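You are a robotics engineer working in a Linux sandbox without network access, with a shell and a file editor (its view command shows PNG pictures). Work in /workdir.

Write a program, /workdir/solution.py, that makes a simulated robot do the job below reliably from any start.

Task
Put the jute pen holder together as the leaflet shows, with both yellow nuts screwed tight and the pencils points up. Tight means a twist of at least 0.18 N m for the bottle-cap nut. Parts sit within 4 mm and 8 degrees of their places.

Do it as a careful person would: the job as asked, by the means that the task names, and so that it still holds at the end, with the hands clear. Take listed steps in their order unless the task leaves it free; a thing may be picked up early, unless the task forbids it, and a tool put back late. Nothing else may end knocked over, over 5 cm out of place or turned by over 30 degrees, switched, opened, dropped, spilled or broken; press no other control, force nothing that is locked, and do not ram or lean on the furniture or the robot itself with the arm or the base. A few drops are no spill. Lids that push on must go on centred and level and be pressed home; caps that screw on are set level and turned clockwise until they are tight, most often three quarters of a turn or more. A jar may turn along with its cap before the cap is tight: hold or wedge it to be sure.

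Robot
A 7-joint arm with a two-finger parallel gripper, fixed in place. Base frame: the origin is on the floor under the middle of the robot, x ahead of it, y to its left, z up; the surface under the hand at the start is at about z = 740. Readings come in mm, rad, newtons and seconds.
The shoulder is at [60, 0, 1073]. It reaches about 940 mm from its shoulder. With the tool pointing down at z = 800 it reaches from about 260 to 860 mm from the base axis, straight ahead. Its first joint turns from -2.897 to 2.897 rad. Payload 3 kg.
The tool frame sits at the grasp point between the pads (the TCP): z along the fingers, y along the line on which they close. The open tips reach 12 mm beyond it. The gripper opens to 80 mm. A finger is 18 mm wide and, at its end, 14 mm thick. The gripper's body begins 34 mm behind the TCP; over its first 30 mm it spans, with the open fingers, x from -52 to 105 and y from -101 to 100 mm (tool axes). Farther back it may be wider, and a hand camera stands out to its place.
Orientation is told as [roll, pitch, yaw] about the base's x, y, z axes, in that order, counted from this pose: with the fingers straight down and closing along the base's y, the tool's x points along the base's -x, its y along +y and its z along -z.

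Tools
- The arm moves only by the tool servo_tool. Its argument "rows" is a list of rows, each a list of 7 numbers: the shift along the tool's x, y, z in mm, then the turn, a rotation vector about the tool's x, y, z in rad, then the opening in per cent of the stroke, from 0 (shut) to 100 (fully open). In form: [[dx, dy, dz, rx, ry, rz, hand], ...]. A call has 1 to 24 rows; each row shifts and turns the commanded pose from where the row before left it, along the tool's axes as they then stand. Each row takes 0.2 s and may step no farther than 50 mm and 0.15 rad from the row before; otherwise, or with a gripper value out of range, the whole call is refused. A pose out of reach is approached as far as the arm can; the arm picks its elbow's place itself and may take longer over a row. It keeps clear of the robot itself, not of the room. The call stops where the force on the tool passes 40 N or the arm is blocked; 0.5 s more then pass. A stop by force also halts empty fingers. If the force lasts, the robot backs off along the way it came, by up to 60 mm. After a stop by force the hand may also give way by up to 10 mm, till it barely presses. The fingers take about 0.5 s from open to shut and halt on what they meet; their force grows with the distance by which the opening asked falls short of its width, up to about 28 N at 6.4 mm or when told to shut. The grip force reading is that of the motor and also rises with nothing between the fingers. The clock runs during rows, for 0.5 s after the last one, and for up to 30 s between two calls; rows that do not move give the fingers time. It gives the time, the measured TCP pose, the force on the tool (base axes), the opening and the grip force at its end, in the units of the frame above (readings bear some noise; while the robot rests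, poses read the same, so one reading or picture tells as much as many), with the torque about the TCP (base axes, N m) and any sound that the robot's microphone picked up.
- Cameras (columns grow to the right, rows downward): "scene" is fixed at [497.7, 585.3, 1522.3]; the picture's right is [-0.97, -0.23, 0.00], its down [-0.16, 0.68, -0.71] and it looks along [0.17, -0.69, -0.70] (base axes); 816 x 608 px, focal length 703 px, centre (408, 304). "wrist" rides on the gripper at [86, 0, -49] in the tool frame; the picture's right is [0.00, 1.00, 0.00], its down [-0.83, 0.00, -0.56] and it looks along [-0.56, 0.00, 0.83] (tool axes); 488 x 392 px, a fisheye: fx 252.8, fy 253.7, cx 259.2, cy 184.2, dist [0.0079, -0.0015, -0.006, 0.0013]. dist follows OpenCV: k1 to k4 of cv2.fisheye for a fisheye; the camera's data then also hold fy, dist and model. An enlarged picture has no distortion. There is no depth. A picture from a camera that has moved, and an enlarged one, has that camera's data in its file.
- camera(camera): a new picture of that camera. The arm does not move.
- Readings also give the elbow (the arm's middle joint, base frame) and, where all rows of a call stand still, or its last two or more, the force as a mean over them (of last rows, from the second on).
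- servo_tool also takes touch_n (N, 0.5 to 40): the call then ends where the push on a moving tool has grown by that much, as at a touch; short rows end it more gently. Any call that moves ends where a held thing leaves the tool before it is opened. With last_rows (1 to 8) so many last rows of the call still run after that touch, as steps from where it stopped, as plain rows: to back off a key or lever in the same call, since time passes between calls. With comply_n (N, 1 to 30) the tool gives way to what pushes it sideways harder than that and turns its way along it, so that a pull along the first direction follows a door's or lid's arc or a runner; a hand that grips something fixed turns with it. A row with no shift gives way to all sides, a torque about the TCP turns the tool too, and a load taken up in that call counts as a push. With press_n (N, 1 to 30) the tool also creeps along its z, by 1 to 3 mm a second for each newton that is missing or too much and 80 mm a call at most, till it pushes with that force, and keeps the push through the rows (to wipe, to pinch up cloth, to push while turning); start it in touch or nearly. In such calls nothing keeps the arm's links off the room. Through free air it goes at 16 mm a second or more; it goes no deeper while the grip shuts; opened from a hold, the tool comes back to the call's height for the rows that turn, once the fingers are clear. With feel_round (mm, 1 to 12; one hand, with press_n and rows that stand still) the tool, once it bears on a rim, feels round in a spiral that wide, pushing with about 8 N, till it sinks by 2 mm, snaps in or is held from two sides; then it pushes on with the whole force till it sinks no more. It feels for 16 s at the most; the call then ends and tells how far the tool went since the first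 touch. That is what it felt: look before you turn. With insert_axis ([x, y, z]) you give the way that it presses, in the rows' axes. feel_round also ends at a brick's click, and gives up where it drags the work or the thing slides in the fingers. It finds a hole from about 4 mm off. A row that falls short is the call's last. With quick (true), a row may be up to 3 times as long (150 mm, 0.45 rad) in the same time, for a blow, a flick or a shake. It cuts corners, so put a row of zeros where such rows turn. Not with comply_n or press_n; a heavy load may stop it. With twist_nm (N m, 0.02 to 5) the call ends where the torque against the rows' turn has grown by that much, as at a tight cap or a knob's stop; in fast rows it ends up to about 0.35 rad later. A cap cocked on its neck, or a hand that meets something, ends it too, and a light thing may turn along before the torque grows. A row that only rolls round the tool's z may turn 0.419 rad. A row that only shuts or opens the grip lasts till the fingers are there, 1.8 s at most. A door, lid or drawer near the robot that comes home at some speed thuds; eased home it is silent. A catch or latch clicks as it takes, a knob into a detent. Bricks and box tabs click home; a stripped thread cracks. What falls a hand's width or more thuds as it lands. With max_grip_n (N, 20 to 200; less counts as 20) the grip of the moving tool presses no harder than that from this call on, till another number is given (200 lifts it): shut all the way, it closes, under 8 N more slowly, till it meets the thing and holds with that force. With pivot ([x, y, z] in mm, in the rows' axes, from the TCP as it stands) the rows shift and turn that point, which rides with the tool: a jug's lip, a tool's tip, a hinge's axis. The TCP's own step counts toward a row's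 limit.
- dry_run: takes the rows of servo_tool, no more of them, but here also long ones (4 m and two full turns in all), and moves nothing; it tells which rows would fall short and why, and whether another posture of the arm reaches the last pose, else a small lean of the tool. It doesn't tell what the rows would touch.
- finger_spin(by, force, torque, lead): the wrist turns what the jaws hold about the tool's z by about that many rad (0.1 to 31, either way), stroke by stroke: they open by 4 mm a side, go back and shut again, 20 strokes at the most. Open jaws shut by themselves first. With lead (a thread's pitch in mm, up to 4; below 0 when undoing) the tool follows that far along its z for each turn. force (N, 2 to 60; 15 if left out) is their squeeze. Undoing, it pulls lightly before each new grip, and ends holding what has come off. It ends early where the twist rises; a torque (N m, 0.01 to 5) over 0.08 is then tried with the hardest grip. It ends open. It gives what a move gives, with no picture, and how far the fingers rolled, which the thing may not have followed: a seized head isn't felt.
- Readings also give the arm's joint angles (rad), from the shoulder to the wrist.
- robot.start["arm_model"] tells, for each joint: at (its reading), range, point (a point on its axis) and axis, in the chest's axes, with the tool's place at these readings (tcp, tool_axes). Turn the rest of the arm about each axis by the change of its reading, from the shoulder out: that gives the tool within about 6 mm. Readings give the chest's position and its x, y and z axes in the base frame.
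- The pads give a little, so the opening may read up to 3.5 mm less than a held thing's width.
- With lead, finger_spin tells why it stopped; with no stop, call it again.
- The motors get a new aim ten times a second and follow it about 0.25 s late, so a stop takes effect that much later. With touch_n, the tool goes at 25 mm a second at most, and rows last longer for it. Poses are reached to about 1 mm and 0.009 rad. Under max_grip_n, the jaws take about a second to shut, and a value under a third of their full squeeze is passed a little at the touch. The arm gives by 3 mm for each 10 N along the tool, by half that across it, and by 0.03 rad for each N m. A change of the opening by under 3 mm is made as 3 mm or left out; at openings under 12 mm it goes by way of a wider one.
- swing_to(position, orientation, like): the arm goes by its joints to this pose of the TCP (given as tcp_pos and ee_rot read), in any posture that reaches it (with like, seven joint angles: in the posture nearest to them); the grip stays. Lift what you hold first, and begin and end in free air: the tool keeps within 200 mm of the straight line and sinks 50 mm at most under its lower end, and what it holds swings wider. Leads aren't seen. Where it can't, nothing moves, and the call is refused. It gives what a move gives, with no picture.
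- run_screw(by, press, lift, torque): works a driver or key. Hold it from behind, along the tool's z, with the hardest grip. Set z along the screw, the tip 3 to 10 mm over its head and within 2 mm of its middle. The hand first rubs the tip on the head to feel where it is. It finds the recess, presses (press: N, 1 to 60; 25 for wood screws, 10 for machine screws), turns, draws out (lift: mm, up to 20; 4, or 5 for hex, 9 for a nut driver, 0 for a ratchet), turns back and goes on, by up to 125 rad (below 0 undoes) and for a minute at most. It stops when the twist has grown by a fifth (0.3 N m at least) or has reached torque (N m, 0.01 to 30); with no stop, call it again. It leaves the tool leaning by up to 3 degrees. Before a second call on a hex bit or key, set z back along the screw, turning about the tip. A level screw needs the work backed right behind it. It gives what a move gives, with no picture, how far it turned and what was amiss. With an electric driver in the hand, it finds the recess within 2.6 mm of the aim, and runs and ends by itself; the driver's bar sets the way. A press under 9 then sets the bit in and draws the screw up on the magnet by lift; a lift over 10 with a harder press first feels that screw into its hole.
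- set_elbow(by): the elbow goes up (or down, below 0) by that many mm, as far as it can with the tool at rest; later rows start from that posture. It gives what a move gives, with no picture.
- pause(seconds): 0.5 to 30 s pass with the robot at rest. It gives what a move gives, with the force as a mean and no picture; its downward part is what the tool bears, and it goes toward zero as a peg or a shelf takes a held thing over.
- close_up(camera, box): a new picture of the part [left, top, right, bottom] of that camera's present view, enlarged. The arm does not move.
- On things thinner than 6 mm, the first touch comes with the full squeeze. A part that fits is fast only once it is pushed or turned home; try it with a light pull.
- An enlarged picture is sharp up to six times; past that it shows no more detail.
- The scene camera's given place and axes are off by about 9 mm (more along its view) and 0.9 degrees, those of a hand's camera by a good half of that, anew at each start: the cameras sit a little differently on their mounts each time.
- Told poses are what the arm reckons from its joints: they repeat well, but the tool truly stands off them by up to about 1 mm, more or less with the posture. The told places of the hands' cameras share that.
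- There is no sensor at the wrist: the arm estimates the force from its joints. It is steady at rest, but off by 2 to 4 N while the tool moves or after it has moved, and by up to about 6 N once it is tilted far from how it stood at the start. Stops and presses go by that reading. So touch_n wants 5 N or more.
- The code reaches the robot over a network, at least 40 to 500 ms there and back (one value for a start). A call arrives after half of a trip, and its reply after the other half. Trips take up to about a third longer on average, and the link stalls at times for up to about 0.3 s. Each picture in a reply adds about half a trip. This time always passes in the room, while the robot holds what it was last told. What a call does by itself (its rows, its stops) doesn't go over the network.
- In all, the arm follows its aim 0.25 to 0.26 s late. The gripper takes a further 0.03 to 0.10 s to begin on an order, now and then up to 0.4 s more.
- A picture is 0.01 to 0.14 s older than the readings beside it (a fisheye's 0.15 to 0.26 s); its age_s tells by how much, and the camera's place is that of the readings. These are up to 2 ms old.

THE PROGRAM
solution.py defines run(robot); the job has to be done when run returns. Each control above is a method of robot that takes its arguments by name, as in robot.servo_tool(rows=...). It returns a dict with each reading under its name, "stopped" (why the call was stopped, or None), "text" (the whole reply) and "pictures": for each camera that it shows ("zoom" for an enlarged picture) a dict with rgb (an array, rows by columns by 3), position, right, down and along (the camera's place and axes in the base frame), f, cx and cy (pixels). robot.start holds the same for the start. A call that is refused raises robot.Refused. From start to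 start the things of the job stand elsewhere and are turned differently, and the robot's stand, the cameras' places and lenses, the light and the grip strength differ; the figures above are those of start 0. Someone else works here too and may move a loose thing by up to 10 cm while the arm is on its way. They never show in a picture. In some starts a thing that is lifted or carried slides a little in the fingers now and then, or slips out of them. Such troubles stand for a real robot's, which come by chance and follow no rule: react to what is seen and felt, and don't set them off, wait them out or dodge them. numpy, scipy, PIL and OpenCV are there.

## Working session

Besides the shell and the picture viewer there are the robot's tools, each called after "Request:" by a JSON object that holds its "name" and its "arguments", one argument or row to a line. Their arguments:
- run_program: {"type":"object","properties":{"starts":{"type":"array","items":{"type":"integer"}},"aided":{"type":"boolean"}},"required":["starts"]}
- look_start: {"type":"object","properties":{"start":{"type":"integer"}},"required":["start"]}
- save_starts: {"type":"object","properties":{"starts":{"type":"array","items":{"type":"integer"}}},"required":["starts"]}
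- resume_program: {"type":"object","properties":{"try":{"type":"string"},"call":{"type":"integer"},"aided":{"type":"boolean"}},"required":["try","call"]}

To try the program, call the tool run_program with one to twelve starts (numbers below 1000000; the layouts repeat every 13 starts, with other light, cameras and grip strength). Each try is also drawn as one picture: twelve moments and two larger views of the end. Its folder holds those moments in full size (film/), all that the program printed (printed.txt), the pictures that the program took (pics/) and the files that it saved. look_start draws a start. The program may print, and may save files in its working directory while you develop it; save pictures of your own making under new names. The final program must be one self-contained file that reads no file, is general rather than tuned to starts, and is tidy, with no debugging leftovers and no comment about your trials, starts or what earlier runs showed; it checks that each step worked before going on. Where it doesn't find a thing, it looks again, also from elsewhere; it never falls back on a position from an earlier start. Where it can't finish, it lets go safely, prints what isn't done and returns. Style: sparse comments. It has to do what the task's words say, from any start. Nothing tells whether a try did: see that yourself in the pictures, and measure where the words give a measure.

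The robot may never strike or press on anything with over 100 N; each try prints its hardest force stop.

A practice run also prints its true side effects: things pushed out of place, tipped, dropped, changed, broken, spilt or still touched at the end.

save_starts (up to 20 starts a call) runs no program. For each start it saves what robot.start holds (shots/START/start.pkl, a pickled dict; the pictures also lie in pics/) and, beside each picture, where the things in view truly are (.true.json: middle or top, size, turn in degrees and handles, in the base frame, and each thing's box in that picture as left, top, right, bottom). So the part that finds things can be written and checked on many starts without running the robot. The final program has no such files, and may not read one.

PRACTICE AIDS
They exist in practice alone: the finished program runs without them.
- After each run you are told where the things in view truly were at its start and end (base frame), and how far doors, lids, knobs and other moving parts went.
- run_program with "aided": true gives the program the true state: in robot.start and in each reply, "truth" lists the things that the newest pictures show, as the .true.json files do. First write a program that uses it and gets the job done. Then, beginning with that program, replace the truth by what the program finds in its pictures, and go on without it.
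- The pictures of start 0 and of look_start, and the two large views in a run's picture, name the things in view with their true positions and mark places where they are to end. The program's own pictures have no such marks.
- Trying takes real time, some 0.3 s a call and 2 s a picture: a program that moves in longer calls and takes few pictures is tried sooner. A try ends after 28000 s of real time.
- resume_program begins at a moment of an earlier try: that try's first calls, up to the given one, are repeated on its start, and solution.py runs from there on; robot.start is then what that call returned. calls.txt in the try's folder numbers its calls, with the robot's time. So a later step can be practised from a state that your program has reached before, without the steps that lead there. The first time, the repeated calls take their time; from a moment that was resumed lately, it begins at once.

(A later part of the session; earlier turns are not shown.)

```bash
cd /workdir && awk '{c=substr($0,2,4)+0} c>=354' runs/017_start0/log.txt | cut -c1-150 | grep -v "STATE\|truth err\|sight (66\|fit nut  .*sh 0.9\|fit base .* sh 0.[3456]" | awk '!/move ok.* T \[/ || (++n%6==1)' | cut -c1-140 | head -220
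```

```text
[ 358  616.9]       move ok err [-0.29 -0.14  0.26] mrad [1. 0. 2.] F [0.6, 0.4, 2.5] touch
[ 359  616.9]   passed foot 61.3
[ 360  619.1]       move STOP err [-0.35 -0.12  2.29] mrad [-2. -7.  2.] F [0.3, 0.8, 2.6] touch
[ 360  619.1]   lowered foot 61.3 F [0.3, 0.8, 2.6]
[ 361  620.6]       grip (38,) -> 38.8 0.0 F [0.2, 0.9, 2.3]
[ 364  623.8]     fit nut            sh 1.00 d [-2.99  1.06  0.13] deg [ 0.1 -1.   0. ] 0.0s
[ 364  623.8]   traced True
[ 364  623.8] === STEP tighten the nut [105.  16.  57.]
[ 364  623.8]   strokes c2.1 hd -110 tilt 0 op 36 rm 2.7 stroke 140
[ 368  647.3]     fit nut            sh 1.00 d [-2.31  0.06  0.04] deg [ 0.  0. -0.] 0.0s
[ 370  652.3]       move ok err [-0.16 -0.55 -0.09] mrad [-5.  1. -3.] F [0.0, -0.1, 2.9] touch
[ 373  661.2]       move ok err [-0.86  0.95  0.31] mrad [-2.  5. -2.] F [-4.0, 3.5, 3.6] T [-0.3, 0.0, 0.17]
[ 379  683.0]       move ok err [ 2.04 -0.15 -1.11] mrad [ 1. -3. -3.] F [1.2, 1.6, 1.6] 
[ 385  706.1]       move STOP err [-1.76  0.25  1.18] mrad [  1.   5. 120.] F [0.2, 1.5, 0.9] T [-0.17, 0.13, 0.14]
[ 393  730.8]       move STOP err [0.84 0.25 1.04] mrad [   4.   -2. 1881.] F [2.5, 1.6, 2.0] T [-0.19, 0.31, 0.06]
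[ 405  771.6]       move ok err [-0.76  0.15  0.31] mrad [-3. -5.  0.] F [-0.4, 1.9, 2.3] T [-0.03, 0.08, 0.0]
[ 429  845.1]     fit nut            sh 1.00 d [-0.08  0.76 -0.4 ] deg [ 0.5 -0.1 -0. ] 0.0s
[ 429  845.1]   tight after 1844
[ 429  845.1] === STEP fit the nut [-105.   16.   60.]
[ 429  845.1]   plan c0.1+0.2 w30 at [ 0.  0. 12.] tilt -10 pick hd 98 roll 0 op 44 rm 15.1 slack 159
[ 434  853.4]     fit nut            sh 1.00 d [-1.36  0.18  0.12] deg [ 0.  0. -0.] 0.0s
[ 436  858.4]       move ok err [-0.17 -0.   -0.13] mrad [-0. -0.  0.] F [0.5, 0.5, 2.3] touch
[ 437  859.9]       grip (16,) -> 29.3 28.1 F [0.6, 0.5, 2.2]
[ 439  863.2]   taken width 29.3
[ 439  863.2]   put seat [-105.   16.   60.] c0.1 hd 140 op 38 rm 7.2 lift 0
[ 444  870.2]     fit base           sh 0.93 d [-1.63  0.19  0.04] deg [-0.  -0.  -0.9] 0.1s
[ 446  873.4]     fit base           sh 1.00 d [-0.   -0.27  0.01] deg [-0. -0.  0.] 0.1s
[ 449  879.6]       move STOP err [-0.17 -0.24  4.15] mrad [-0.  1. -3.] F [0.8, 0.2, 3.5] touch
[ 451  881.5]     fit base           sh 1.00 d [-0.27 -0.16 -0.08] deg [-0. -0.  0.] 0.1s
[ 454  887.6]       move ok err [-0.08  0.53 -0.11] mrad [-2. -6. -1.] F [4.8, 2.1, 1.7] touch
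[ 455  887.6]     fit nut            sh 0.88 d [ 0.09 -0.01 -0.28] deg [-0.1 -0.  -0. ] 0.0s
[ 455  887.6]   passed foot 61.2
[ 456  889.8]       move ok err [-0.01  0.52  2.17] mrad [ 0. -2.  1.] F [0.9, 3.0, 5.8] touch
[ 456  889.8]   lowered foot 61.2 F [0.9, 3.0, 5.8]
[ 457  891.7]       grip (38,) -> 38.4 0.1 F [1.1, 1.4, 2.0]
[ 458  893.2]       move ok err [-0.3  -0.64 -2.4 ] mrad [-2.  9.  0.] F [0.4, 0.0, 0.4] 
[ 460  894.9]     fit nut            sh 1.00 d [-0.81  0.32  0.53] deg [-0.2  0.4  0. ] 0.0s
[ 460  894.9]   traced True
[ 460  894.9] === STEP tighten the nut [-105.   16.   57.]
[ 460  894.9]   strokes c2.7 hd -120 tilt -20 op 38 rm 4.0 stroke 120
[ 465  912.0]     fit nut            sh 1.00 d [ 0.2  -0.03  0.33] deg [-0.  0. -0.] 0.0s
[ 467  917.0]       move ok err [-0.28  0.55 -0.16] mrad [ 0.  0. -1.] F [0.1, 1.7, 2.5] touch
[ 470  925.1]       move ok err [-0.26  0.38  0.44] mrad [ 2.  2. -1.] F [-0.8, 0.1, 3.5] T [-0.12, 0.14, 0.02]
[ 492  998.3]       move ok err [ 2.02 -2.15 -0.76] mrad [-9. -2.  1.] F [0.7, 0.7, 1.7] 
[ 494 1004.7]       move ok err [-1.56  2.48 -0.36] mrad [ 5.  0. -3.] F [-4.6, 3.3, 3.1] T [0.04, -0.03, 0.13]
[ 496 1011.6]       move ok err [ 1.32 -2.55  1.18] mrad [-7.  0. -0.] F [0.3, 1.9, 0.6] 
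[ 500 1024.9]       move ok err [ 1.42 -1.85 -1.89] mrad [-6. -2. -8.] F [2.1, 0.6, 3.9] 
[ 506 1042.4]       move STOP err [-0.06  1.78  0.44] mrad [  -3.    1. 1834.] F [3.7, 1.9, 0.7] T [-0.19, 0.11, -0.12]
[ 522 1090.7]       move ok err [-0.26  0.98  0.34] mrad [ 2.  1. 12.] F [-0.6, 2.3, 1.6] T [0.21, -0.09, 0.23]
[ 534 1121.9]     fit nut            sh 1.00 d [ 0.22  1.03 -0.48] deg [ 0.4 -0.4 -0. ] 0.0s
[ 534 1121.9]   tight after 1812
[ 534 1121.9] === STEP fit the red bangle [-33.  16.  57.]
[ 534 1121.9]   plan c0.1+0.0 w60 at [ 0.  0. 12.] tilt -10 pick hd 99 roll -0 op 74 rm 25.0 slack 355
[ 539 1134.5]     fit red bangle     sh 0.96 d [-1.37  0.55  0.23] deg [-0. -0. -0.] 0.0s
[ 541 1139.4]       move ok err [ 0.74 -0.36  0.46] mrad [1. 1. 0.] F [-0.4, 0.9, 1.6] touch
[ 542 1141.0]       grip (46,) -> 58.5 28.1 F [0.5, 0.9, 1.3]
[ 544 1144.3]   taken width 58.5
[ 544 1144.3]   put seat [-33.  16.  57.] c5.6 hd 130 op 68 rm 4.4 lift 36
[ 549 1151.5]     fit red bangle     sh 0.93 d [ 0.01 -0.03 -0.23] deg [-0.1 -0.4 -0. ] 0.1s
[ 549 1151.5]     fit base           sh 0.93 d [ 0.82  1.39 -0.08] deg [ 0.  -0.  -0.1] 0.1s
[ 551 1154.7]     fit red bangle     sh 0.88 d [ 0.08  0.   -0.06] deg [-0.  -0.1 -0. ] 0.1s
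[ 551 1154.7]     fit tall can       sh 0.98 d [-0.29 -0.56  0.2 ] deg [-0. -0. -0.] 0.1s
[ 551 1154.7]   sight (135, 'tall can') foot 149.6 offset [-0.29 -0.56  0.  ]
[ 554 1161.2]       move ok err [-0.19 -0.39 -0.37] mrad [3. 1. 6.] F [1.0, -0.3, 1.0] touch
[ 555 1161.2]     fit red bangle     sh 0.82 d [-0.26 -0.07  0.25] deg [-0.  -0.5 -0. ] 0.1s
[ 555 1161.2]   passed foot 127.3
[ 556 1164.4]       move ok err [0.08 0.71 0.24] mrad [ 1.  2. -5.] F [0.5, -0.1, 2.0] touch
[ 557 1166.0]       move ok err [ 0.18 -0.89 -0.06] mrad [ 1.  2. -5.] F [-0.3, 1.5, 3.2] touch
[ 557 1166.0]   lowered foot 92.9 F [-0.3, 1.5, 3.2]
[ 558 1167.5]       grip (68,) -> 68.4 0.1 F [0.7, 0.5, 1.4]
[ 561 1170.7]     fit red bangle     sh 0.55 d [-0.46 -1.89  0.26] deg [-0.1 -0.6 -0. ] 0.1s
[ 561 1170.7]   traced True
[ 561 1170.7] === STEP fit the green bangle [33. 16. 57.]
[ 561 1170.7]   plan c0.1+0.0 w60 at [ 0.  0. 12.] tilt -10 pick hd 139 roll 0 op 74 rm 25.0 slack 394
[ 566 1179.8]     fit green bangle   sh 0.90 d [-0.37  1.12  0.44] deg [ 0. -0. -0.] 0.0s
[ 568 1184.6]       move ok err [-0.48 -0.54  0.15] mrad [-1.  1. -7.] F [1.7, -0.6, 1.1] touch
[ 569 1186.1]       grip (46,) -> 58.5 27.9 F [1.8, 0.2, 1.9]
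[ 571 1189.3]   taken width 58.5
[ 571 1189.3]   put seat [33. 16. 57.] c0.4 hd 40 op 68 rm 4.3 lift 0
[ 576 1197.2]     fit green bangle   sh 0.91 d [ 0.3  -0.07 -0.55] deg [-0.1 -0.7 -0. ] 0.1s
[ 576 1197.2]     fit base           sh 0.90 d [-0.29 -0.37 -0.14] deg [-0. -0. -0.] 0.1s
[ 578 1200.5]     fit green bangle   sh 0.85 d [ 0.    0.07 -0.09] deg [-0.1 -0.1 -0. ] 0.1s
[ 578 1200.5]     fit short can      sh 0.97 d [0.32 0.55 0.15] deg [-0. -0. -0.] 0.1s
[ 578 1200.5]   sight (88, 'short can') foot 103.3 offset [0.32 0.55 0.  ]
[ 581 1207.1]       move ok err [-0.42  0.31 -0.47] mrad [-5.  0. -0.] F [0.2, 0.7, 2.6] touch
[ 582 1207.1]     fit green bangle   sh 0.66 d [-0.56 -0.2   0.7 ] deg [0.7 0.3 0.1] 0.1s
[ 582 1207.1]   passed foot 79.7
[ 583 1209.7]       move ok err [1.06 0.4  0.24] mrad [-1.  1. -1.] F [-0.1, 1.2, 1.8] touch
[ 584 1211.6]       move ok err [-0.74  0.2   0.54] mrad [-1.  3. -0.] F [0.4, 1.4, 3.9] touch
[ 584 1211.6]   lowered foot 56.5 F [0.4, 1.4, 3.9]
[ 585 1213.1]       grip (68,) -> 67.6 0.0 F [-0.2, 1.1, 1.7]
[ 588 1216.4]     fit green bangle   sh 0.41 d [-0.65  0.83 -0.01] deg [-0.4  0.1 -0. ] 0.1s
[ 588 1216.4]   traced True
[ 588 1216.4] === STEP fit the green bangle [-33.  16.  69.]
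[ 588 1216.4]   plan c0.1+0.4 w60 at [ 0.  0. 12.] tilt -10 pick hd -151 roll 0 op 74 rm 5.5 slack 130
[ 593 1235.3]     fit green bangle   sh 0.83 d [-0.46 -0.09  0.32] deg [ 0. -0. -0.] 0.1s
[ 595 1240.2]       move ok err [ 0.23  0.62 -0.03] mrad [ 2.  1. -0.] F [0.0, -0.2, 1.0] touch
[ 596 1241.7]       grip (46,) -> 58.5 27.9 F [0.0, -0.1, 1.1]
[ 598 1245.0]   taken width 58.5
[ 598 1245.0]   put seat [-33.  16.  69.] c4.4 hd 130 op 68 rm 3.9 lift 24
[ 603 1252.7]     fit green bangle   sh 0.93 d [-0.3  -0.04  0.09] deg [ 0.1 -0.6  0. ] 0.1s
[ 603 1252.7]     fit base           sh 0.94 d [ 0.03  0.48 -0.1 ] deg [ 0.  -0.   0.1] 0.2s
[ 605 1256.0]     fit green bangle   sh 0.90 d [ 0.08  0.02 -0.12] deg [0.  0.1 0. ] 0.1s
[ 605 1256.0]     fit tall can       sh 0.99 d [-0.28 -0.71  0.38] deg [-0. -0. -0.] 0.1s
[ 605 1256.0]   sight (135, 'tall can') foot 150.1 offset [-0.28 -0.71  0.  ]
[ 608 1262.6]       move ok err [-0.04  0.2   0.31] mrad [ 1. -8. -4.] F [0.8, -0.2, 0.9] touch
[ 609 1262.6]     fit green bangle   sh 0.92 d [-0.4  -0.03  0.39] deg [-0.  -0.7 -0. ] 0.1s
[ 609 1262.6]   passed foot 127.9
[ 610 1265.8]       move ok err [ 0.44  0.03 -0.34] mrad [-5. -0.  4.] F [-0.7, 2.0, 1.8] touch
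[ 611 1267.5]       move ok err [-0.36  0.23  0.36] mrad [ 2.  9. -4.] F [0.1, 0.6, 1.6] touch
[ 611 1267.5]   lowered foot 93.4 F [0.1, 0.6, 1.6]
[ 612 1269.1]       grip (68,) -> 68.4 0.1 F [0.2, 0.1, 1.3]
[ 615 1272.5]     fit green bangle   sh 0.74 d [-0.64 -0.45  0.25] deg [-0.1 -0.9 -0. ] 0.1s
[ 615 1272.5]   traced True
[ 615 1272.5] === STEP fit the red bangle [33. 16. 69.]
[ 615 1272.5]   plan c0.1+0.5 w60 at [ 0.  0. 12.] tilt -10 pick hd 39 roll -0 op 74 rm 25.0 slack 42
[ 620 1281.7]     fit red bangle     sh 0.89 d [-0.71  0.75  0.4 ] deg [-0.  0. -0.] 0.0s
[ 622 1286.6]       move ok err [0.19 0.09 0.09] mrad [-2. -7.  0.] F [-0.3, 1.0, 1.4] touch
[ 623 1288.1]       grip (46,) -> 58.5 28.2 F [-0.2, 1.1, 1.3]
[ 625 1291.3]   taken width 58.5
[ 625 1291.3]   put seat [33. 16. 69.] c0.4 hd 40 op 68 rm 6.7 lift 0
[ 630 1298.3]     fit red bangle     sh 0.83 d [ 0.04 -0.04 -0.01] deg [ 0.4 -0.5  0.1] 0.1s
[ 630 1298.3]     fit base           sh 0.88 d [-0.18 -0.6  -0.27] deg [-0.   0.  -0.1] 0.1s
[ 632 1301.6]     fit red bangle     sh 0.80 d [0.1  0.07 0.16] deg [-0.1 -0.6 -0. ] 0.1s
[ 632 1301.6]     fit short can      sh 0.98 d [0.89 0.99 0.05] deg [-0. -0. -0.] 0.1s
[ 632 1301.6]   sight (88, 'short can') foot 102.8 offset [0.89 0.99 0.  ]
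[ 635 1308.2]       move ok err [-0.12  0.06  0.29] mrad [ 0.  3. -1.] F [-1.2, 0.3, 2.0] touch
[ 636 1308.2]     fit red bangle     sh 0.66 d [-0.33 -0.06  0.14] deg [0.1 1.5 0. ] 0.1s
[ 636 1308.2]   passed foot 81.1
[ 637 1310.5]       move ok err [-0.24 -0.11  0.68] mrad [-6. -0.  7.] F [0.7, 0.7, 2.1] touch
[ 638 1312.4]       move ok err [0.26 0.09 1.08] mrad [ 2.  1. -2.] F [1.5, 1.3, 4.6] touch
[ 638 1312.4]   lowered foot 69.1 F [1.5, 1.3, 4.6]
[ 639 1313.8]       grip (68,) -> 67.6 0.1 F [1.3, 1.1, 2.4]
[ 642 1317.1]     fit red bangle     sh 0.68 d [1.22 0.77 0.1 ] deg [-0.8  0.  -0. ] 0.1s
[ 642 1317.1]   traced True
[ 642 1317.1] === STEP fit the orange divider [33. 16. 48.]
[ 642 1317.1]   plan c0.8+0.7 w4 at [-13.   0.  51.] tilt 18 pick hd -175 roll 0 op 18 rm 12.6 slack 32
[ 647 1327.2]     fit orange divider sh 1.00 d [-1.34 -1.35  0.44] deg [-0.  -0.   0.2] 0.1s
[ 649 1332.5]       move ok err [-0.16 -0.49  0.84] mrad [ 1. -1.  5.] F [0.7, 1.1, 2.4] touch
[ 650 1333.8]       grip (-10,) -> 3.4 27.9 F [0.7, 1.2, 2.5]
[ 652 1337.0]   taken width 3.4
[ 652 1337.0]   put seat [33. 16. 48.] c0.3 hd -180 op 12 rm 3.2 lift 0
[ 657 1344.4]     fit orange divider sh 0.89 d [ 0.87 -0.05  0.14] deg [-0.  -0.3 -0. ] 0.1s
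[ 657 1344.4]     fit base           sh 0.78 d [ 0.29  0.75 -0.23] deg [ 0.  -0.   0.3] 0.2s
[ 659 1347.8]     fit orange divider sh 0.98 d [ 1.09 -0.06 -0.1 ] deg [ 0.  -0.5  0.1] 0.1s
[ 659 1347.8]     fit short can      sh 0.99 d [-0.03 -0.08  0.15] deg [-0.  0. -0.] 0.1s
[ 659 1347.8]   sight (88, 'short can') foot 102.5 offset [-0.03 -0.08  0.  ]
[ 662 1354.7]       move ok err [-0.29  0.53  0.02] mrad [ 1.  4. -4.] F [0.0, 0.7, 1.8] touch
[ 663 1354.7]     fit orange divider sh 0.94 d [1.25 0.   0.23] deg [-0.   0.6 -0. ] 0.1s
[ 663 1354.7]   passed foot 80.3
[ 664 1357.9]       move ok err [-0.81 -1.69  1.03] mrad [-1. -2.  2.] F [-3.6, -2.1, 4.5] touch
[ 665 1359.9]       move STOP err [-0.71 -0.69  2.03] mrad [-1. -2.  2.] F [-0.6, 0.8, 2.2] touch
[ 665 1359.9]   lowered foot 49.0 F [-0.6, 0.8, 2.2]
[ 666 1361.2]       grip (13,) -> 13.7 0.0 F [-0.1, 0.9, 1.8]
[ 669 1364.4]     fit orange divider sh 1.00 d [ 0.19 -0.29  0.21] deg [-0.1 -0.1 -0. ] 0.1s
[ 669 1364.4]   traced True
[ 669 1364.4] === STEP fit the blue divider [33. 16. 48.]
[ 669 1364.4]   plan c1.4+1.5 w50 at [ 0.  0. 51.] tilt -38 pick hd -86 roll -0 op 64 rm 25.0 slack 23
[ 674 1372.7]     fit blue divider   sh 1.00 d [ 0.18  0.12 -0.37] deg [ 0.  -0.   0.6] 0.1s
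[ 676 1378.2]       move ok err [-1.16 -0.29 -0.27] mrad [-0.  0.  1.] F [0.3, 1.2, 1.7] touch
[ 677 1379.7]       grip (36,) -> 49.4 28.3 F [0.0, 0.9, 1.8]
[ 679 1382.9]   taken width 49.4
[ 679 1382.9]   put seat [33. 16. 48.] c0.6 hd 0 op 58 rm 4.4 lift 0
[ 681 1384.7] REFUSED swing_to it found no way there; nothing moved
[ 686 1403.3]     fit blue divider   sh 0.96 d [-0.19  0.01 -0.04] deg [ 0.1 -0.2  0.2] 0.1s
[ 686 1403.3]     fit base           sh 0.70 d [-0.37 -0.79  0.07] deg [-0.   0.  -0.3] 0.2s
[ 688 1406.8]     fit blue divider   sh 0.97 d [ 0.08  0.05 -0.06] deg [ 0.1 -0.1  0.2] 0.1s
[ 688 1406.8]     fit orange divider sh 0.99 d [0.58 0.45 0.05] deg [-0.  -0.1 -0.1] 0.1s
[ 688 1406.8]   sight (104, 'orange divider') foot 119.1 offset [0.58 0.45 0.  ]
[ 691 1413.3]       move ok err [-0.34 -0.5   0.09] mrad [2. 0. 5.] F [-0.5, 1.0, 1.9] touch
[ 692 1413.3]     fit blue divider   sh 0.80 d [-0.1  -0.01  0.06] deg [-0.   0.2 -0. ] 0.1s
[ 692 1413.3]   passed foot 97.0
[ 694 1416.1]     fit blue divider   sh 0.67 d [ 0.08  0.02 -0.04] deg [ 0.  -0.1  0. ] 0.1s
[ 694 1416.1]     fit orange divider sh 0.82 d [ 0.62 -0.12 -0.  ] deg [-0.   0.2  0.6] 0.1s
[ 694 1416.1]   sight (76.0, 'orange divider') foot 84.1 offset [ 0.62 -0.12 -0.  ]
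[ 697 1422.7]       move ok err [ 0.51 -0.05  0.35] mrad [2. 0. 4.] F [0.1, 2.1, 1.6] touch
[ 698 1422.7]     fit blue divider   sh 0.55 d [ 0.14 -0.05 -0.1 ] deg [-0.  -0.  -0.1] 0.1s
[ 698 1422.7]   passed foot 69.5
[ 699 1425.4]       move ok err [-0.48  0.22 -0.08] mrad [ 1. -0. -4.] F [0.0, 0.6, 2.6] touch
[ 700 1427.1]       move STOP err [-0.78  0.32  2.72] mrad [ 1. -0. -2.] F [0.8, 1.0, 3.6] touch
[ 700 1427.1]   lowered foot 49.7 F [0.8, 1.0, 3.6]
[ 701 1428.6]       grip (58,) -> 58.5 0.2 F [1.0, 1.0, 2.5]
[ 704 1431.8]     fit blue divider   sh 0.51 d [ 0.88 -0.6   0.48] deg [-0.  -0.1  1.2] 0.1s
[ 704 1431.8]   traced True
[ 704 1431.8] === STEP fit the red pencil [-42. -41.  20.]
[ 704 1431.8]   plan c0.0+10.5 w7 at [ 2.  0. 72.] tilt 54 pick hd 5 roll -0 op 17 rm 2.2 slack 189
[ 708 1448.5]     fit red pencil     sh 0.98 d [-0.08  0.11  0.08] deg [-0.  0.  0.] 0.1s
[ 708 1448.5]     fit red pencil     sh 0.69 d [-0.37 -0.19 -0.08] deg [ 0. -0.  0.] 0.1s
[ 708 1448.5]     fit red pencil     sh 0.75 d [-0.48 -0.33 -0.08] deg [ 0. -0.  0.] 0.1s
[ 708 1448.5]     fit red pencil     sh 0.90 d [8.28 8.74 0.11] deg [-0.  0.  0.] 0.1s
[ 708 1448.5]     fit red pencil     sh 0.90 d [-1.44 -1.3   0.14] deg [-0.  0.  0.] 0.1s
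[ 708 1448.5]     fit red pencil     sh 0.53 d [-4.19 -4.17 -0.13] deg [ 0. -0.  0.] 0.1s
[ 710 1454.2]       move ok err [-0.09 -0.26  0.13] mrad [ 0. -0. -1.] F [-0.5, 1.5, 3.4] touch
[ 711 1455.7]       grip (-7,) -> 6.5 28.2 F [-0.7, 1.9, 3.7]
[ 713 1459.1]   taken width 6.5
[ 713 1459.1]   put seat [-42. -41.  20.] c1.7 hd 90 op 15 rm 20.0 lift 0
[ 718 1470.5]     fit red pencil     sh 0.80 d [0.13 0.11 1.53] deg [ 0.1 -2.1 -0.1] 0.1s
[ 718 1470.5]     fit base           sh 0.88 d [-0.05  0.75 -0.55] deg [ 0.  -0.   0.1] 0.2s
[ 720 1473.9]     fit red pencil     sh 0.84 d [ 0.07 -0.   -0.01] deg [ 0.1  0.1 -0.2] 0.1s
[ 720 1473.9]     fit base           sh 0.77 d [ 0.15 -0.77 -0.25] deg [-0. -0.  0.] 0.3s
[ 720 1473.9]   sight (46, 'base') foot 61.5 offset [ 0.15 -0.77 -0.  ]
[ 723 1480.3]       move STOP err [-0.27  1.03  5.67] mrad [-1.  3. -4.] F [-0.4, 0.8, 2.4] touch
[ 725 1482.2]     fit red pencil     sh 0.83 d [-0.11 -0.02  0.02] deg [ 0.   0.2 -0. ] 0.1s
[ 725 1482.2]     fit base           sh 0.83 d [ 0.21 -0.65 -0.16] deg [ 0. -0. -0.] 0.3s
[ 725 1482.2]   sight (46, 'base') foot 55.0 offset [ 0.21 -0.65 -0.  ]
[ 728 1488.5]       move STOP err [-0.12 -0.11  5.46] mrad [ 3.  0. -0.] F [-0.4, 1.7, 1.8] touch
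[ 730 1490.4]     fit red pencil     sh 0.78 d [-0.17  0.03 -0.06] deg [ 0.1  0.7 -0.1] 0.1s
[ 730 1490.4]     fit base           sh 0.82 d [-0.03 -0.56 -0.18] deg [ 0. -0. -0.] 0.3s
[ 730 1490.4]   sight (46, 'base') foot 55.4 offset [-0.03 -0.56 -0.  ]
[ 733 1497.0]       move ok err [ 0.08 -0.14  0.06] mrad [ 1. -1. -2.] F [0.3, 0.8, 1.8] touch
[ 734 1497.0]     fit red pencil     sh 0.86 d [ 0.21 -0.06 -0.32] deg [ 0.1  1.7 -0.1] 0.1s
[ 734 1497.0]   passed foot 39.1
[ 735 1499.5]       move ok err [-0.18  0.56  0.55] mrad [-3.  2. -1.] F [0.5, 1.4, 2.0] touch
[ 736 1501.4]       move ok err [-0.38  0.06  0.85] mrad [-0.  2. -1.] F [-0.2, 0.8, 5.4] touch
[ 736 1501.4]   lowered foot 19.8 F [-0.2, 0.8, 5.4]
[ 737 1502.9]       grip (15,) -> 14.4 0.1 F [0.4, 1.2, 2.4]
[ 740 1507.0]     fit red pencil     sh 0.89 d [-2.9  -0.39  0.4 ] deg [-0.8 -3.3 -0. ] 0.1s
[ 740 1507.0]   traced True
[ 740 1507.0] === STEP fit the yellow pencil [  0. -41.  20.]
[ 740 1507.0]   plan c0.0+10.0 w7 at [ 2.  0. 72.] tilt 54 pick hd 5 roll 0 op 21 rm 2.2 slack 156
```

```bash
cd /workdir && awk '{c=substr($0,2,4)+0} (c>=364 && c<=429) || (c>=465 && c<=534)' runs/017_start0/log.txt | grep " T \[" | cut -c1-150; sed -n '1,3p;366,380p' runs/017_start0/calls.txt | cut -c1-200
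```

```text
[ 373  661.2]       move ok err [-0.86  0.95  0.31] mrad [-2.  5. -2.] F [-4.0, 3.5, 3.6] T [-0.3, 0.0, 0.17]
[ 377  675.8]       move ok err [-1.66  1.15  1.  ] mrad [-4.  0. -4.] F [-7.1, 2.2, 6.0] T [-0.03, -0.11, -0.03]
[ 381  689.9]       move ok err [ 0.44  0.65 -0.81] mrad [ 1. -4.  5.] F [5.6, 2.8, 1.6] T [-0.14, 0.26, -0.02]
[ 385  706.1]       move STOP err [-1.76  0.25  1.18] mrad [  1.   5. 120.] F [0.2, 1.5, 0.9] T [-0.17, 0.13, 0.14]
[ 389  719.6]       move ok err [-0.26 -0.45  0.25] mrad [-2.  1.  2.] F [-3.2, 1.5, 3.4] T [-0.03, 0.11, 0.22]
[ 393  730.8]       move STOP err [0.84 0.25 1.04] mrad [   4.   -2. 1881.] F [2.5, 1.6, 2.0] T [-0.19, 0.31, 0.06]
[ 397  741.4]       move ok err [ 0.14 -0.55  0.73] mrad [ 0.  0. -4.] F [2.9, -1.5, 5.5] T [-0.19, 0.2, 0.07]
[ 401  755.5]       move ok err [ 0.54 -0.55 -0.08] mrad [-0. -4. -2.] F [4.8, -0.8, 2.2] T [-0.15, 0.17, 0.12]
[ 405  771.6]       move ok err [-0.76  0.15  0.31] mrad [-3. -5.  0.] F [-0.4, 1.9, 2.3] T [-0.03, 0.08, 0.0]
[ 409  785.6]       move ok err [-0.06 -0.05  0.41] mrad [-1. -2.  5.] F [2.0, -2.5, 1.5] T [-0.23, 0.14, 0.02]
[ 413  799.3]       move ok err [-0.46  0.35  0.11] mrad [2. 4. 5.] F [0.7, 0.8, 1.9] T [0.1, -0.04, 0.34]
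[ 417  812.8]       move ok err [0.14 0.15 0.01] mrad [0. 0. 4.] F [0.9, 1.1, 1.7] T [0.13, -0.05, 0.36]
[ 421  826.5]       move ok err [-0.16  0.45  0.31] mrad [3. 1. 0.] F [1.3, 4.6, 1.1] T [-0.02, 0.12, 0.33]
[ 425  840.3]       move ok err [-0.66  0.65  1.01] mrad [ 2. -0.  7.] F [1.1, 3.9, 2.6] T [-0.14, 0.2, 0.12]
[ 470  925.1]       move ok err [-0.26  0.38  0.44] mrad [ 2.  2. -1.] F [-0.8, 0.1, 3.5] T [-0.12, 0.14, 0.02]
[ 474  938.3]       move ok err [-0.96  0.78  0.58] mrad [ 2. -1. -4.] F [0.2, 1.0, 3.7] T [-0.13, 0.01, 0.3]
[ 478  951.3]       move ok err [-1.26  1.38  1.11] mrad [ 0.  6. -0.] F [-5.9, 0.9, 4.9] T [-0.26, 0.11, -0.09]
[ 482  965.1]       move ok err [-0.96  1.48 -0.66] mrad [4. 3. 7.] F [-2.9, 1.3, 0.3] T [-0.04, -0.06, 0.04]
[ 486  978.1]       move ok err [-0.86  1.88  0.48] mrad [ 1. -3. -2.] F [0.5, 2.7, 0.4] T [-0.09, -0.01, 0.14]
[ 490  991.2]       move ok err [-1.26  1.88  0.51] mrad [7. 2. 9.] F [-6.8, 4.2, 4.8] T [0.08, -0.1, 0.21]
[ 494 1004.7]       move ok err [-1.56  2.48 -0.36] mrad [ 5.  0. -3.] F [-4.6, 3.3, 3.1] T [0.04, -0.03, 0.13]
[ 498 1018.0]       move ok err [-1.36  1.88  1.48] mrad [1. 2. 9.] F [-6.8, 4.2, 9.0] T [-0.21, -0.02, 0.32]
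[ 502 1032.3]       move ok err [-0.76  1.48 -0.89] mrad [3. 3. 5.] F [-2.0, 2.3, 1.1] T [-0.03, -0.1, 0.17]
[ 506 1042.4]       move STOP err [-0.06  1.78  0.44] mrad [  -3.    1. 1834.] F [3.7, 1.9, 0.7] T [-0.19, 0.11, -0.12]
[ 510 1052.3]       move ok err [0.54 0.98 0.04] mrad [3. 4. 8.] F [-0.4, 3.8, 1.4] T [-0.13, -0.14, 0.33]
[ 514 1065.1]       move ok err [-0.16  1.08  0.14] mrad [-0. -0.  8.] F [0.0, 1.6, 1.0] T [0.11, -0.15, 0.21]
[ 518 1077.9]       move ok err [-0.46  1.08  0.34] mrad [ 3. -5.  2.] F [0.0, 3.7, 1.0] T [0.04, -0.03, 0.4]
[ 522 1090.7]       move ok err [-0.26  0.98  0.34] mrad [ 2.  1. 12.] F [-0.6, 2.3, 1.6] T [0.21, -0.09, 0.23]
[ 526 1104.1]       move ok err [ 0.24  0.88 -0.06] mrad [ 5. 10.  5.] F [0.8, 2.8, 2.2] T [0.0, 0.1, 0.37]
[ 530 1116.9]       move ok err [-0.56  1.08  0.04] mrad [1. 4. 2.] F [-0.7, 1.2, 2.9] T [-0.09, 0.1, -0.01]
1 4.5 s swing_to
2 5.6 s servo_tool
3 7.2 s servo_tool
366 645.8 s servo_tool
367 647.3 s servo_tool
368 647.7 s close_up
369 649.6 s servo_tool
370 652.3 s servo_tool
371 654.0 s servo_tool
372 655.5 s servo_tool
373 661.2 s servo_tool
374 662.9 s servo_tool
375 668.2 s servo_tool
376 669.7 s servo_tool
377 675.8 s servo_tool
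378 677.8 s servo_tool
379 683.0 s servo_tool
380 684.5 s servo_tool
```

```bash
cd /workdir && awk '{c=substr($0,2,4)+0} c>=740' runs/017_start0/log.txt | cut -c1-140 | grep -v "STATE\|fit base\|fit .* pencil .*sh 0.[5-9]" | head -70; ls runs/017_start0 | grep -v "^f0\|^state"
```

```text
[ 740 1507.0]         truth err [ 1.59 -0.89 -0.96] tilt 4 mine 3.4
[ 740 1507.0]   traced True
[ 740 1507.0] === STEP fit the yellow pencil [  0. -41.  20.]
[ 740 1507.0]   plan c0.0+10.0 w7 at [ 2.  0. 72.] tilt 54 pick hd 5 roll 0 op 21 rm 2.2 slack 156
[ 745 1522.5]         truth err [-0.09 -0.78  0.73] tilt 90 mine 90.0
[ 745 1522.5]         truth err [-6.35 -7.2   0.44] tilt 90 mine 90.0
[ 747 1528.2]       move ok err [ 0.55 -0.03  0.24] mrad [-1. -6. -4.] F [-0.5, 2.2, 2.2] touch
[ 748 1529.7]       grip (-7,) -> 6.5 27.4 F [-0.6, 2.2, 2.2]
[ 750 1532.9]   taken width 6.5
[ 750 1532.9]   put seat [  0. -41.  20.] c0.6 hd 150 op 15 rm 9.9 lift 0
[ 752 1536.0] REFUSED swing_to it found no way there; nothing moved
[ 756 1548.1]         truth err [ 0.81 -0.01  0.11] tilt 0 mine 1.0
[ 756 1548.1]         truth err [-0.25  0.44  0.27] tilt 0 mine 0.0
[ 758 1551.3]         truth err [-1.14 -0.35  0.45] tilt 1 mine 1.2
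[ 758 1551.3]         truth err [-0.16  0.33  0.38] tilt 0 mine 0.0
[ 758 1551.3]   sight (46, 'base') foot 61.9 offset [ 0.09 -0.11  0.  ]
[ 761 1557.8]       move STOP err [-0.21 -0.25  6.02] mrad [-2.  8.  5.] F [-0.1, 2.2, 1.5] touch
[ 763 1559.5]         truth err [-2.15 -0.18  0.8 ] tilt 0 mine 0.7
[ 763 1559.5]         truth err [-0.04  0.48  0.43] tilt 0 mine 0.0
[ 763 1559.5]   sight (46, 'base') foot 55.4 offset [0.2  0.03 0.  ]
[ 766 1566.0]       move ok err [-0.13 -0.12  0.07] mrad [ 3. -1. -3.] F [-0.3, 1.4, 2.4] touch
[ 767 1566.0]         truth err [-2.53 -1.08  1.65] tilt 0 mine 0.4
[ 767 1566.0]   passed foot 39.1
[ 768 1568.4]       move ok err [ 0.27  0.17 -0.81] mrad [-2.  1.  2.] F [0.6, 1.6, 3.6] touch
[ 769 1570.0]       move STOP err [ 0.47 -0.13  2.99] mrad [-2.  1.  2.] F [0.4, 1.3, 3.2] touch
[ 769 1570.0]   lowered foot 22.0 F [0.4, 1.3, 3.2]
[ 770 1571.5]       grip (15,) -> 15.6 0.1 F [0.5, 1.1, 2.9]
[ 773 1575.6]         truth err [-1.18  0.33 -0.17] tilt 1 mine 0.4
[ 773 1575.6]   traced True
[ 773 1575.6] === STEP fit the blue pencil [ 42. -41.  20.]
[ 773 1575.6]   plan c0.4+9.5 w7 at [ 2.  0. 72.] tilt 70 pick hd 5 roll -0 op 21 rm 3.2 slack 227
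[ 777 1589.0]         truth err [0.29 0.19 0.55] tilt 90 mine 90.0
[ 777 1589.0]         truth err [0.3  0.19 0.55] tilt 90 mine 90.0
[ 777 1589.0]         truth err [-8.31 -8.71  0.28] tilt 90 mine 90.0
[ 777 1589.0]         truth err [-2.52 -2.72  0.26] tilt 90 mine 90.0
[ 779 1594.5]       move ok err [ 0.75 -0.41  0.73] mrad [ 3. -3.  0.] F [0.1, 2.6, 2.7] touch
[ 780 1596.1]       grip (-7,) -> 6.5 27.9 F [-0.1, 2.6, 2.7]
[ 782 1599.3]   taken width 6.5
[ 782 1599.3]   put seat [ 42. -41.  20.] c0.2 hd 156 op 15 rm 7.7 lift 0
[ 784 1601.0] REFUSED swing_to it found no way there; nothing moved
[ 788 1613.5]         truth err [0.89 0.1  0.32] tilt 0 mine 0.8
[ 788 1613.5]         truth err [0.16 0.64 0.21] tilt 0 mine 0.0
[ 790 1616.9]         truth err [-0.78 -0.81  0.08] tilt 0 mine 1.1
[ 790 1616.9]         truth err [0.04 0.66 0.6 ] tilt 0 mine 0.0
[ 790 1616.9]   sight (46, 'base') foot 60.3 offset [-0.13 -0.01  0.  ]
[ 793 1623.4]       move STOP err [-0.56  0.24  5.16] mrad [ 3. -3.  4.] F [-1.2, 1.8, 1.7] touch
[ 795 1625.4]         truth err [-0.99 -0.34 -0.65] tilt 0 mine 0.1
[ 795 1625.4]         truth err [0.19 0.52 0.54] tilt 0 mine 0.0
[ 795 1625.4]   sight (46, 'base') foot 54.8 offset [ 0.03 -0.13  0.  ]
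[ 798 1632.2]       move ok err [-0.05  0.07 -0.31] mrad [-1. -5.  5.] F [-1.6, 1.8, 2.4] touch
[ 799 1632.2]         truth err [-1.97 -0.84 -0.87] tilt 0 mine 0.2
[ 799 1632.2]   passed foot 38.7
[ 800 1634.6]       move ok err [0.1  0.05 0.3 ] mrad [-3. -1. -6.] F [-0.4, 1.5, 3.6] touch
[ 801 1636.7]       move STOP err [-0.2  -0.35  1.7 ] mrad [6. 0. 4.] F [-1.2, 3.4, 2.5] touch
[ 801 1636.7]   lowered foot 20.7 F [-1.2, 3.4, 2.5]
[ 802 1638.0]       grip (15,) -> 15.6 0.0 F [-0.9, 3.3, 1.9]
[ 805 1642.0]         truth err [-1.3  -0.27 -2.3 ] tilt 3 mine 2.2
[ 805 1642.0]   traced True
[ 806 1646.5]       move ok err [ 0.3 -0.8 -0.3] mrad [0. 0. 0.] F [-0.4, 2.1, 1.3] touch
calls.txt
film
film.png
fits.pkl
log.txt
pics
printed.txt
solution.py
```

```bash
cd /workdir && awk '{c=substr($0,2,4)+0} c>=115' runs/017_start4/log.txt | cut -c1-150 | grep -v "STATE\|sight (66" | awk '{c=substr($0,2,4)+0} c<215' | head -120
```

```text
[ 116  195.0]     fit reel           sh 0.70 d [ 0.13 -0.12  0.28] deg [ 0.  -1.9 -0. ] 0.1s
[ 116  195.0]         truth err [-0.39 -0.55  0.03] tilt 2 mine 1.7
[ 116  195.0]     fit base           sh 0.79 d [ 0.26  0.23 -0.  ] deg [-0. -0.  0.] 0.2s
[ 116  195.0]         truth err [ 0.06  0.34 -0.78] tilt 0 mine 0.0
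[ 119  200.6]       move ok err [-0.15 -0.03  0.68] mrad [-4. -4. -3.] F [0.4, -0.3, -0.3] touch
[ 120  200.6]     fit reel           sh 0.71 d [-0.08 -0.02  0.04] deg [ 0.1 -0.1 -0. ] 0.1s
[ 120  200.6]         truth err [-0.09 -0.58  0.07] tilt 3 mine 0.4
[ 120  200.6]   passed foot 59.7
[ 121  203.5]       move STOP err [-0.17  0.34 12.36] mrad [-2.  2.  5.] F [0.8, -0.6, 0.6] touch
[ 122  205.2]       move STOP err [-0.27  0.34 15.86] mrad [-2.  2.  5.] F [1.0, -1.9, 1.0] touch
[ 122  205.2] !!! SETBACK the reel sticks on its way down
[ 124  211.6]       move ok err [-0.57 -0.47 -1.84] mrad [0. 0. 0.] F [2.6, -0.2, -1.4] touch
[ 124  211.6] === STEP fit the reel [-105.   16.   18.]
[ 124  211.6]   put seat [-105.   16.   18.] c2.4 hd 50 op 34 rm 10.0 lift 0
[ 126  213.4]     fit reel           sh 0.75 d [-0.43  0.07  0.07] deg [-0.1 -0.4  0. ] 0.1s
[ 126  213.4]         truth err [-0.21 -0.42  0.01] tilt 3 mine 0.4
[ 126  213.4]     fit base           sh 0.85 d [ 0.06 -0.04  0.42] deg [-0. -0. -0.] 0.2s
[ 126  213.4]         truth err [ 0.82  0.05 -0.39] tilt 0 mine 0.0
[ 128  216.2]     fit reel           sh 0.69 d [-0.11 -0.1   0.14] deg [ 0.4  0.1 -0.1] 0.1s
[ 128  216.2]         truth err [-0.32 -0.3   0.07] tilt 3 mine 0.5
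[ 128  216.2]     fit base           sh 0.79 d [-0.93  0.26 -0.22] deg [-0.  0.  0.] 0.2s
[ 128  216.2]         truth err [-0.06  0.31 -1.01] tilt 0 mine 0.0
[ 131  221.5]       move STOP err [-0.9   0.6   7.38] mrad [-1.  3.  2.] F [1.2, -0.5, 1.1] touch
[ 133  222.9]     fit reel           sh 0.71 d [ 0.42  0.05 -0.18] deg [-0.2  0.1  0. ] 0.1s
[ 133  222.9]         truth err [-1.13 -0.25 -0.62] tilt 3 mine 0.3
[ 133  222.9]     fit base           sh 0.82 d [ 0.07  0.19 -0.1 ] deg [-0.  -0.   0.1] 0.2s
[ 133  222.9]         truth err [ 1.01  0.26 -0.86] tilt 0 mine 0.0
[ 136  228.4]       move ok err [ 0.65 -0.43  0.15] mrad [ 1. -0. -5.] F [3.4, 0.6, 0.7] touch
[ 137  228.4]     fit reel           sh 0.70 d [-0.34 -0.05  0.12] deg [ 0.1 -0.1 -0. ] 0.1s
[ 137  228.4]         truth err [-0.24 -0.51 -0.59] tilt 3 mine 0.2
[ 137  228.4]   passed foot 59.1
[ 138  231.5]       move ok err [ 0.5   0.49 -0.18] mrad [-3. -3. -2.] F [3.8, -1.3, 1.7] touch
[ 139  233.1]       move ok err [0.9  0.19 1.82] mrad [0. 1. 2.] F [2.6, -3.2, 3.9] touch
[ 139  233.1]   lowered foot 18.8 F [2.6, -3.2, 3.9]
[ 140  234.8]       grip (34,) -> 33.8 0.1 F [-0.3, -0.9, 0.0]
[ 141  236.1]       move ok err [-1.88  0.09 -1.5 ] mrad [0. 0. 2.] F [0.2, -0.6, -0.4] 
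[ 143  237.6]     fit reel           sh 0.89 d [-0.93  0.84  0.82] deg [-0.1 -1.2  0. ] 0.1s
[ 143  237.6]         truth err [-1.11  0.12  0.01] tilt 0 mine 1.2
[ 143  237.6]   traced True
[ 143  237.6] === STEP fit the reel [105.  16.  18.]
[ 143  237.6]   plan c0.3+0.1 w26 at [ 0.  0. 20.] tilt 18 pick hd 125 roll 0 op 40 rm 13.6 slack 57
[ 148  248.8]     fit reel           sh 0.82 d [ 0.28 -0.29  0.89] deg [ 0. -0. -0.] 0.0s
[ 148  248.8]         truth err [-0.32 -0.32  0.08] tilt 0 mine 0.0
[ 150  253.7]       move ok err [ 0.04  0.19 -0.03] mrad [-2.  3. -3.] F [1.0, -0.9, 0.9] touch
[ 151  254.9]       grip (12,) -> 26.4 25.9 F [1.1, -0.8, 0.8]
[ 153  257.9]   taken width 26.4
[ 153  257.9]   put seat [105.  16.  18.] c2.1 hd 130 op 34 rm 9.9 lift 0
[ 158  265.7]     fit reel           sh 0.67 d [-0.19 -0.13  0.15] deg [ 0.1 -0.8 -0. ] 0.1s
[ 158  265.7]         truth err [-0.48 -0.79 -0.01] tilt 0 mine 1.0
[ 158  265.7]     fit base           sh 0.85 d [-1.05 -0.13  0.01] deg [ 0.  0. -0.] 0.1s
[ 158  265.7]         truth err [-0.22 -0.09 -0.8 ] tilt 0 mine 0.0
[ 160  268.3]     fit reel           sh 0.68 d [ 0.3  -0.02 -0.14] deg [-0.   0.2  0. ] 0.1s
[ 160  268.3]         truth err [ 0.33 -0.23  0.47] tilt 1 mine 0.4
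[ 160  268.3]     fit base           sh 0.80 d [0.42 0.04 0.14] deg [0. 0. 0.] 0.2s
[ 160  268.3]         truth err [ 0.17 -0.06 -0.66] tilt 0 mine 0.0
[ 163  273.9]       move ok err [ 0.23 -0.23 -0.07] mrad [-4. -8. -1.] F [0.8, -2.0, 0.9] touch
[ 164  273.9]     fit reel           sh 0.67 d [-0.04 -0.01 -0.  ] deg [-0.1  0.1  0. ] 0.1s
[ 164  273.9]         truth err [-0.06 -0.84  0.32] tilt 1 mine 0.5
[ 164  273.9]   passed foot 58.9
[ 165  275.8]       move STOP err [ 0.35  0.01 29.85] mrad [-6. -7. -1.] F [1.3, -1.1, 0.4] touch
[ 166  280.3]       move STOP err [-0.25  0.21  9.05] mrad [0. 5. 5.] F [1.4, -1.8, 0.2] touch
[ 166  280.3] !!! SETBACK the reel sticks on its way down
[ 167  284.4]       move ok err [0.44 0.37 0.8 ] mrad [0. 0. 0.] F [0.8, 0.3, 1.1] touch
[ 167  284.4] === STEP fit the reel [105.  16.  18.]
[ 167  284.4]   put seat [105.  16.  18.] c2.1 hd 130 op 34 rm 9.8 lift 0
[ 169  286.1]     fit reel           sh 0.66 d [-0.11  0.08  0.04] deg [-0.1 -0.1  0. ] 0.1s
[ 169  286.1]         truth err [ 0.15 -0.3   0.45] tilt 1 mine 0.2
[ 169  286.1]     fit base           sh 0.87 d [ 0.45 -0.01  0.11] deg [0.  0.  0.2] 0.2s
[ 169  286.1]         truth err [-0.77 -1.09 -0.7 ] tilt 0 mine 0.0
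[ 171  288.9]     fit reel           sh 0.68 d [ 0.11 -0.06 -0.07] deg [ 0.   0.4 -0. ] 0.1s
[ 171  288.9]         truth err [ 0.17 -0.36  0.29] tilt 1 mine 0.1
[ 171  288.9]     fit base           sh 0.81 d [0.22 0.21 0.24] deg [-0.  0.  0.] 0.2s
[ 171  288.9]         truth err [-0.6  -0.92 -0.56] tilt 0 mine 0.0
[ 174  294.6]       move ok err [0.04 0.13 0.58] mrad [-2.  0. -4.] F [2.2, -0.5, -0.3] touch
[ 175  294.6]     fit reel           sh 0.67 d [ 0.02 -0.   -0.03] deg [-0.   0.2  0. ] 0.1s
[ 175  294.6]         truth err [-0.11 -0.3  -0.17] tilt 1 mine 0.3
[ 175  294.6]   passed foot 59.6
[ 176  297.6]       move ok err [ 0.04  0.11 -0.9 ] mrad [ 2. -1. -3.] F [1.0, -1.0, -0.3] touch
[ 177  299.1]       move ok err [-0.06  0.21  2.  ] mrad [ 4. -1. -2.] F [0.1, -2.3, 2.6] touch
[ 177  299.1]   lowered foot 19.0 F [0.1, -2.3, 2.6]
[ 178  300.4]       grip (34,) -> 34.3 0.0 F [0.8, -1.4, -1.3]
[ 181  303.1]     fit reel           sh 0.81 d [ 0.09 -0.4   1.03] deg [ 0.7 -0.3  0. ] 0.1s
[ 181  303.1]         truth err [-0.27 -1.25  0.22] tilt 0 mine 0.7
[ 181  303.1]   traced True
[ 181  303.1] === STEP fit the yoke [ 0. 16. 52.]
[ 181  303.1]   plan c4.6+7.1 w32 at [79.  0.  9.] tilt -0 pick hd -177 roll -5 op 46 rm 1.2 slack 7
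[ 186  309.9]     fit yoke           sh 0.85 d [-0.08 -1.26  0.57] deg [0.  0.  0.1] 0.2s
[ 186  309.9]         truth err [-0.32 -0.49  0.26] tilt 0 mine 0.0
[ 188  314.0]       move ok err [-0.4  0.1 -0.2] mrad [ 1. -2. -2.] F [1.1, -1.6, -0.1] touch
[ 189  315.3]       grip (18,) -> 31.2 26.0 F [0.5, -1.6, 1.7]
[ 191  318.0]   taken width 31.2
[ 191  318.0]   put seat [ 0. 16. 52.] c0.3 hd -180 op 40 rm 9.9 lift 0
[ 196  323.6]     fit yoke           sh 0.74 d [-0.42 -0.77  0.64] deg [ 0.3  0.  -0.6] 0.4s
[ 196  323.6]         truth err [-0.88  0.5  -0.04] tilt 0 mine 0.1
[ 196  323.6]     fit base           sh 0.71 d [ 0.02  0.48 -0.18] deg [0.  0.  0.1] 0.2s
[ 196  323.6]         truth err [-0.75 -0.61 -0.99] tilt 0 mine 0.0
[ 198  326.7]     fit yoke           sh 0.76 d [ 0.21 -0.02 -0.07] deg [-0.  0.  0.] 0.3s
[ 198  326.7]         truth err [-0.56 -0.44  0.47] tilt 0 mine 0.1
[ 198  326.7]     fit tall can       sh 0.85 d [0.16 0.46 0.27] deg [ 0. -0. -0.] 0.1s
[ 198  326.7]         truth err [-1.53  1.06 -0.04] tilt 0 mine 0.0
[ 198  326.7]   sight (135, 'tall can') foot 149.4 offset [0.16 0.46 0.  ]
[ 201  332.5]       move ok err [-0.16 -0.31  0.29] mrad [-2.  0.  0.] F [0.7, -1.3, -0.4] touch
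[ 202  332.5]     fit yoke           sh 0.82 d [-0.07  0.    0.11] deg [ 0.1 -0.   0. ] 0.4s
[ 202  332.5]         truth err [-0.57 -0.04 -0.1 ] tilt 0 mine 0.0
[ 202  332.5]   passed foot 128.1
[ 204  335.5]     fit yoke           sh 0.82 d [ 0.02  0.01 -0.09] deg [-0.1  0.1  0. ] 0.3s
[ 204  335.5]         truth err [-0.14 -0.45 -0.02] tilt 0 mine 0.1
[ 204  335.5]     fit short can      sh 0.93 d [0.27 0.35 0.25] deg [ 0. -0.  0.] 0.1s
[ 204  335.5]         truth err [-0.38  0.   -0.56] tilt 0 mine 0.0
[ 204  335.5]   sight (88, 'short can') foot 96.4 offset [0.27 0.35 0.  ]
[ 207  341.0]       move ok err [-0.01 -0.06  0.26] mrad [-2. -1. -0.] F [0.3, -0.8, -1.3] touch
[ 208  341.0]     fit yoke           sh 0.85 d [ 0.08 -0.04 -0.  ] deg [-0.1  0.   0. ] 0.3s
[ 208  341.0]         truth err [-0.42 -0.25 -0.24] tilt 0 mine 0.2
[ 208  341.0]   passed foot 81.1
[ 209  341.0]     fit yoke           sh 0.86 d [-0.05  0.   -0.01] deg [ 0. -0. -0.] 0.3s
[ 209  341.0]         truth err [-0.46 -0.22 -0.1 ] tilt 0 mine 0.2
[ 209  341.0]     fit base           sh 0.67 d [-0.09  0.06  0.23] deg [0. 0. 0.] 0.4s
[ 209  341.0]         truth err [-0.84 -0.54 -0.58] tilt 0 mine 0.0
[ 212  347.6]       move ok err [-0.2   0.33  0.37] mrad [ 4.  3. -1.] F [1.7, -0.6, -0.1] touch
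[ 213  347.6]     fit yoke           sh 0.73 d [0.   0.   0.05] deg [-0.1 -0.   0.1] 0.2s
```

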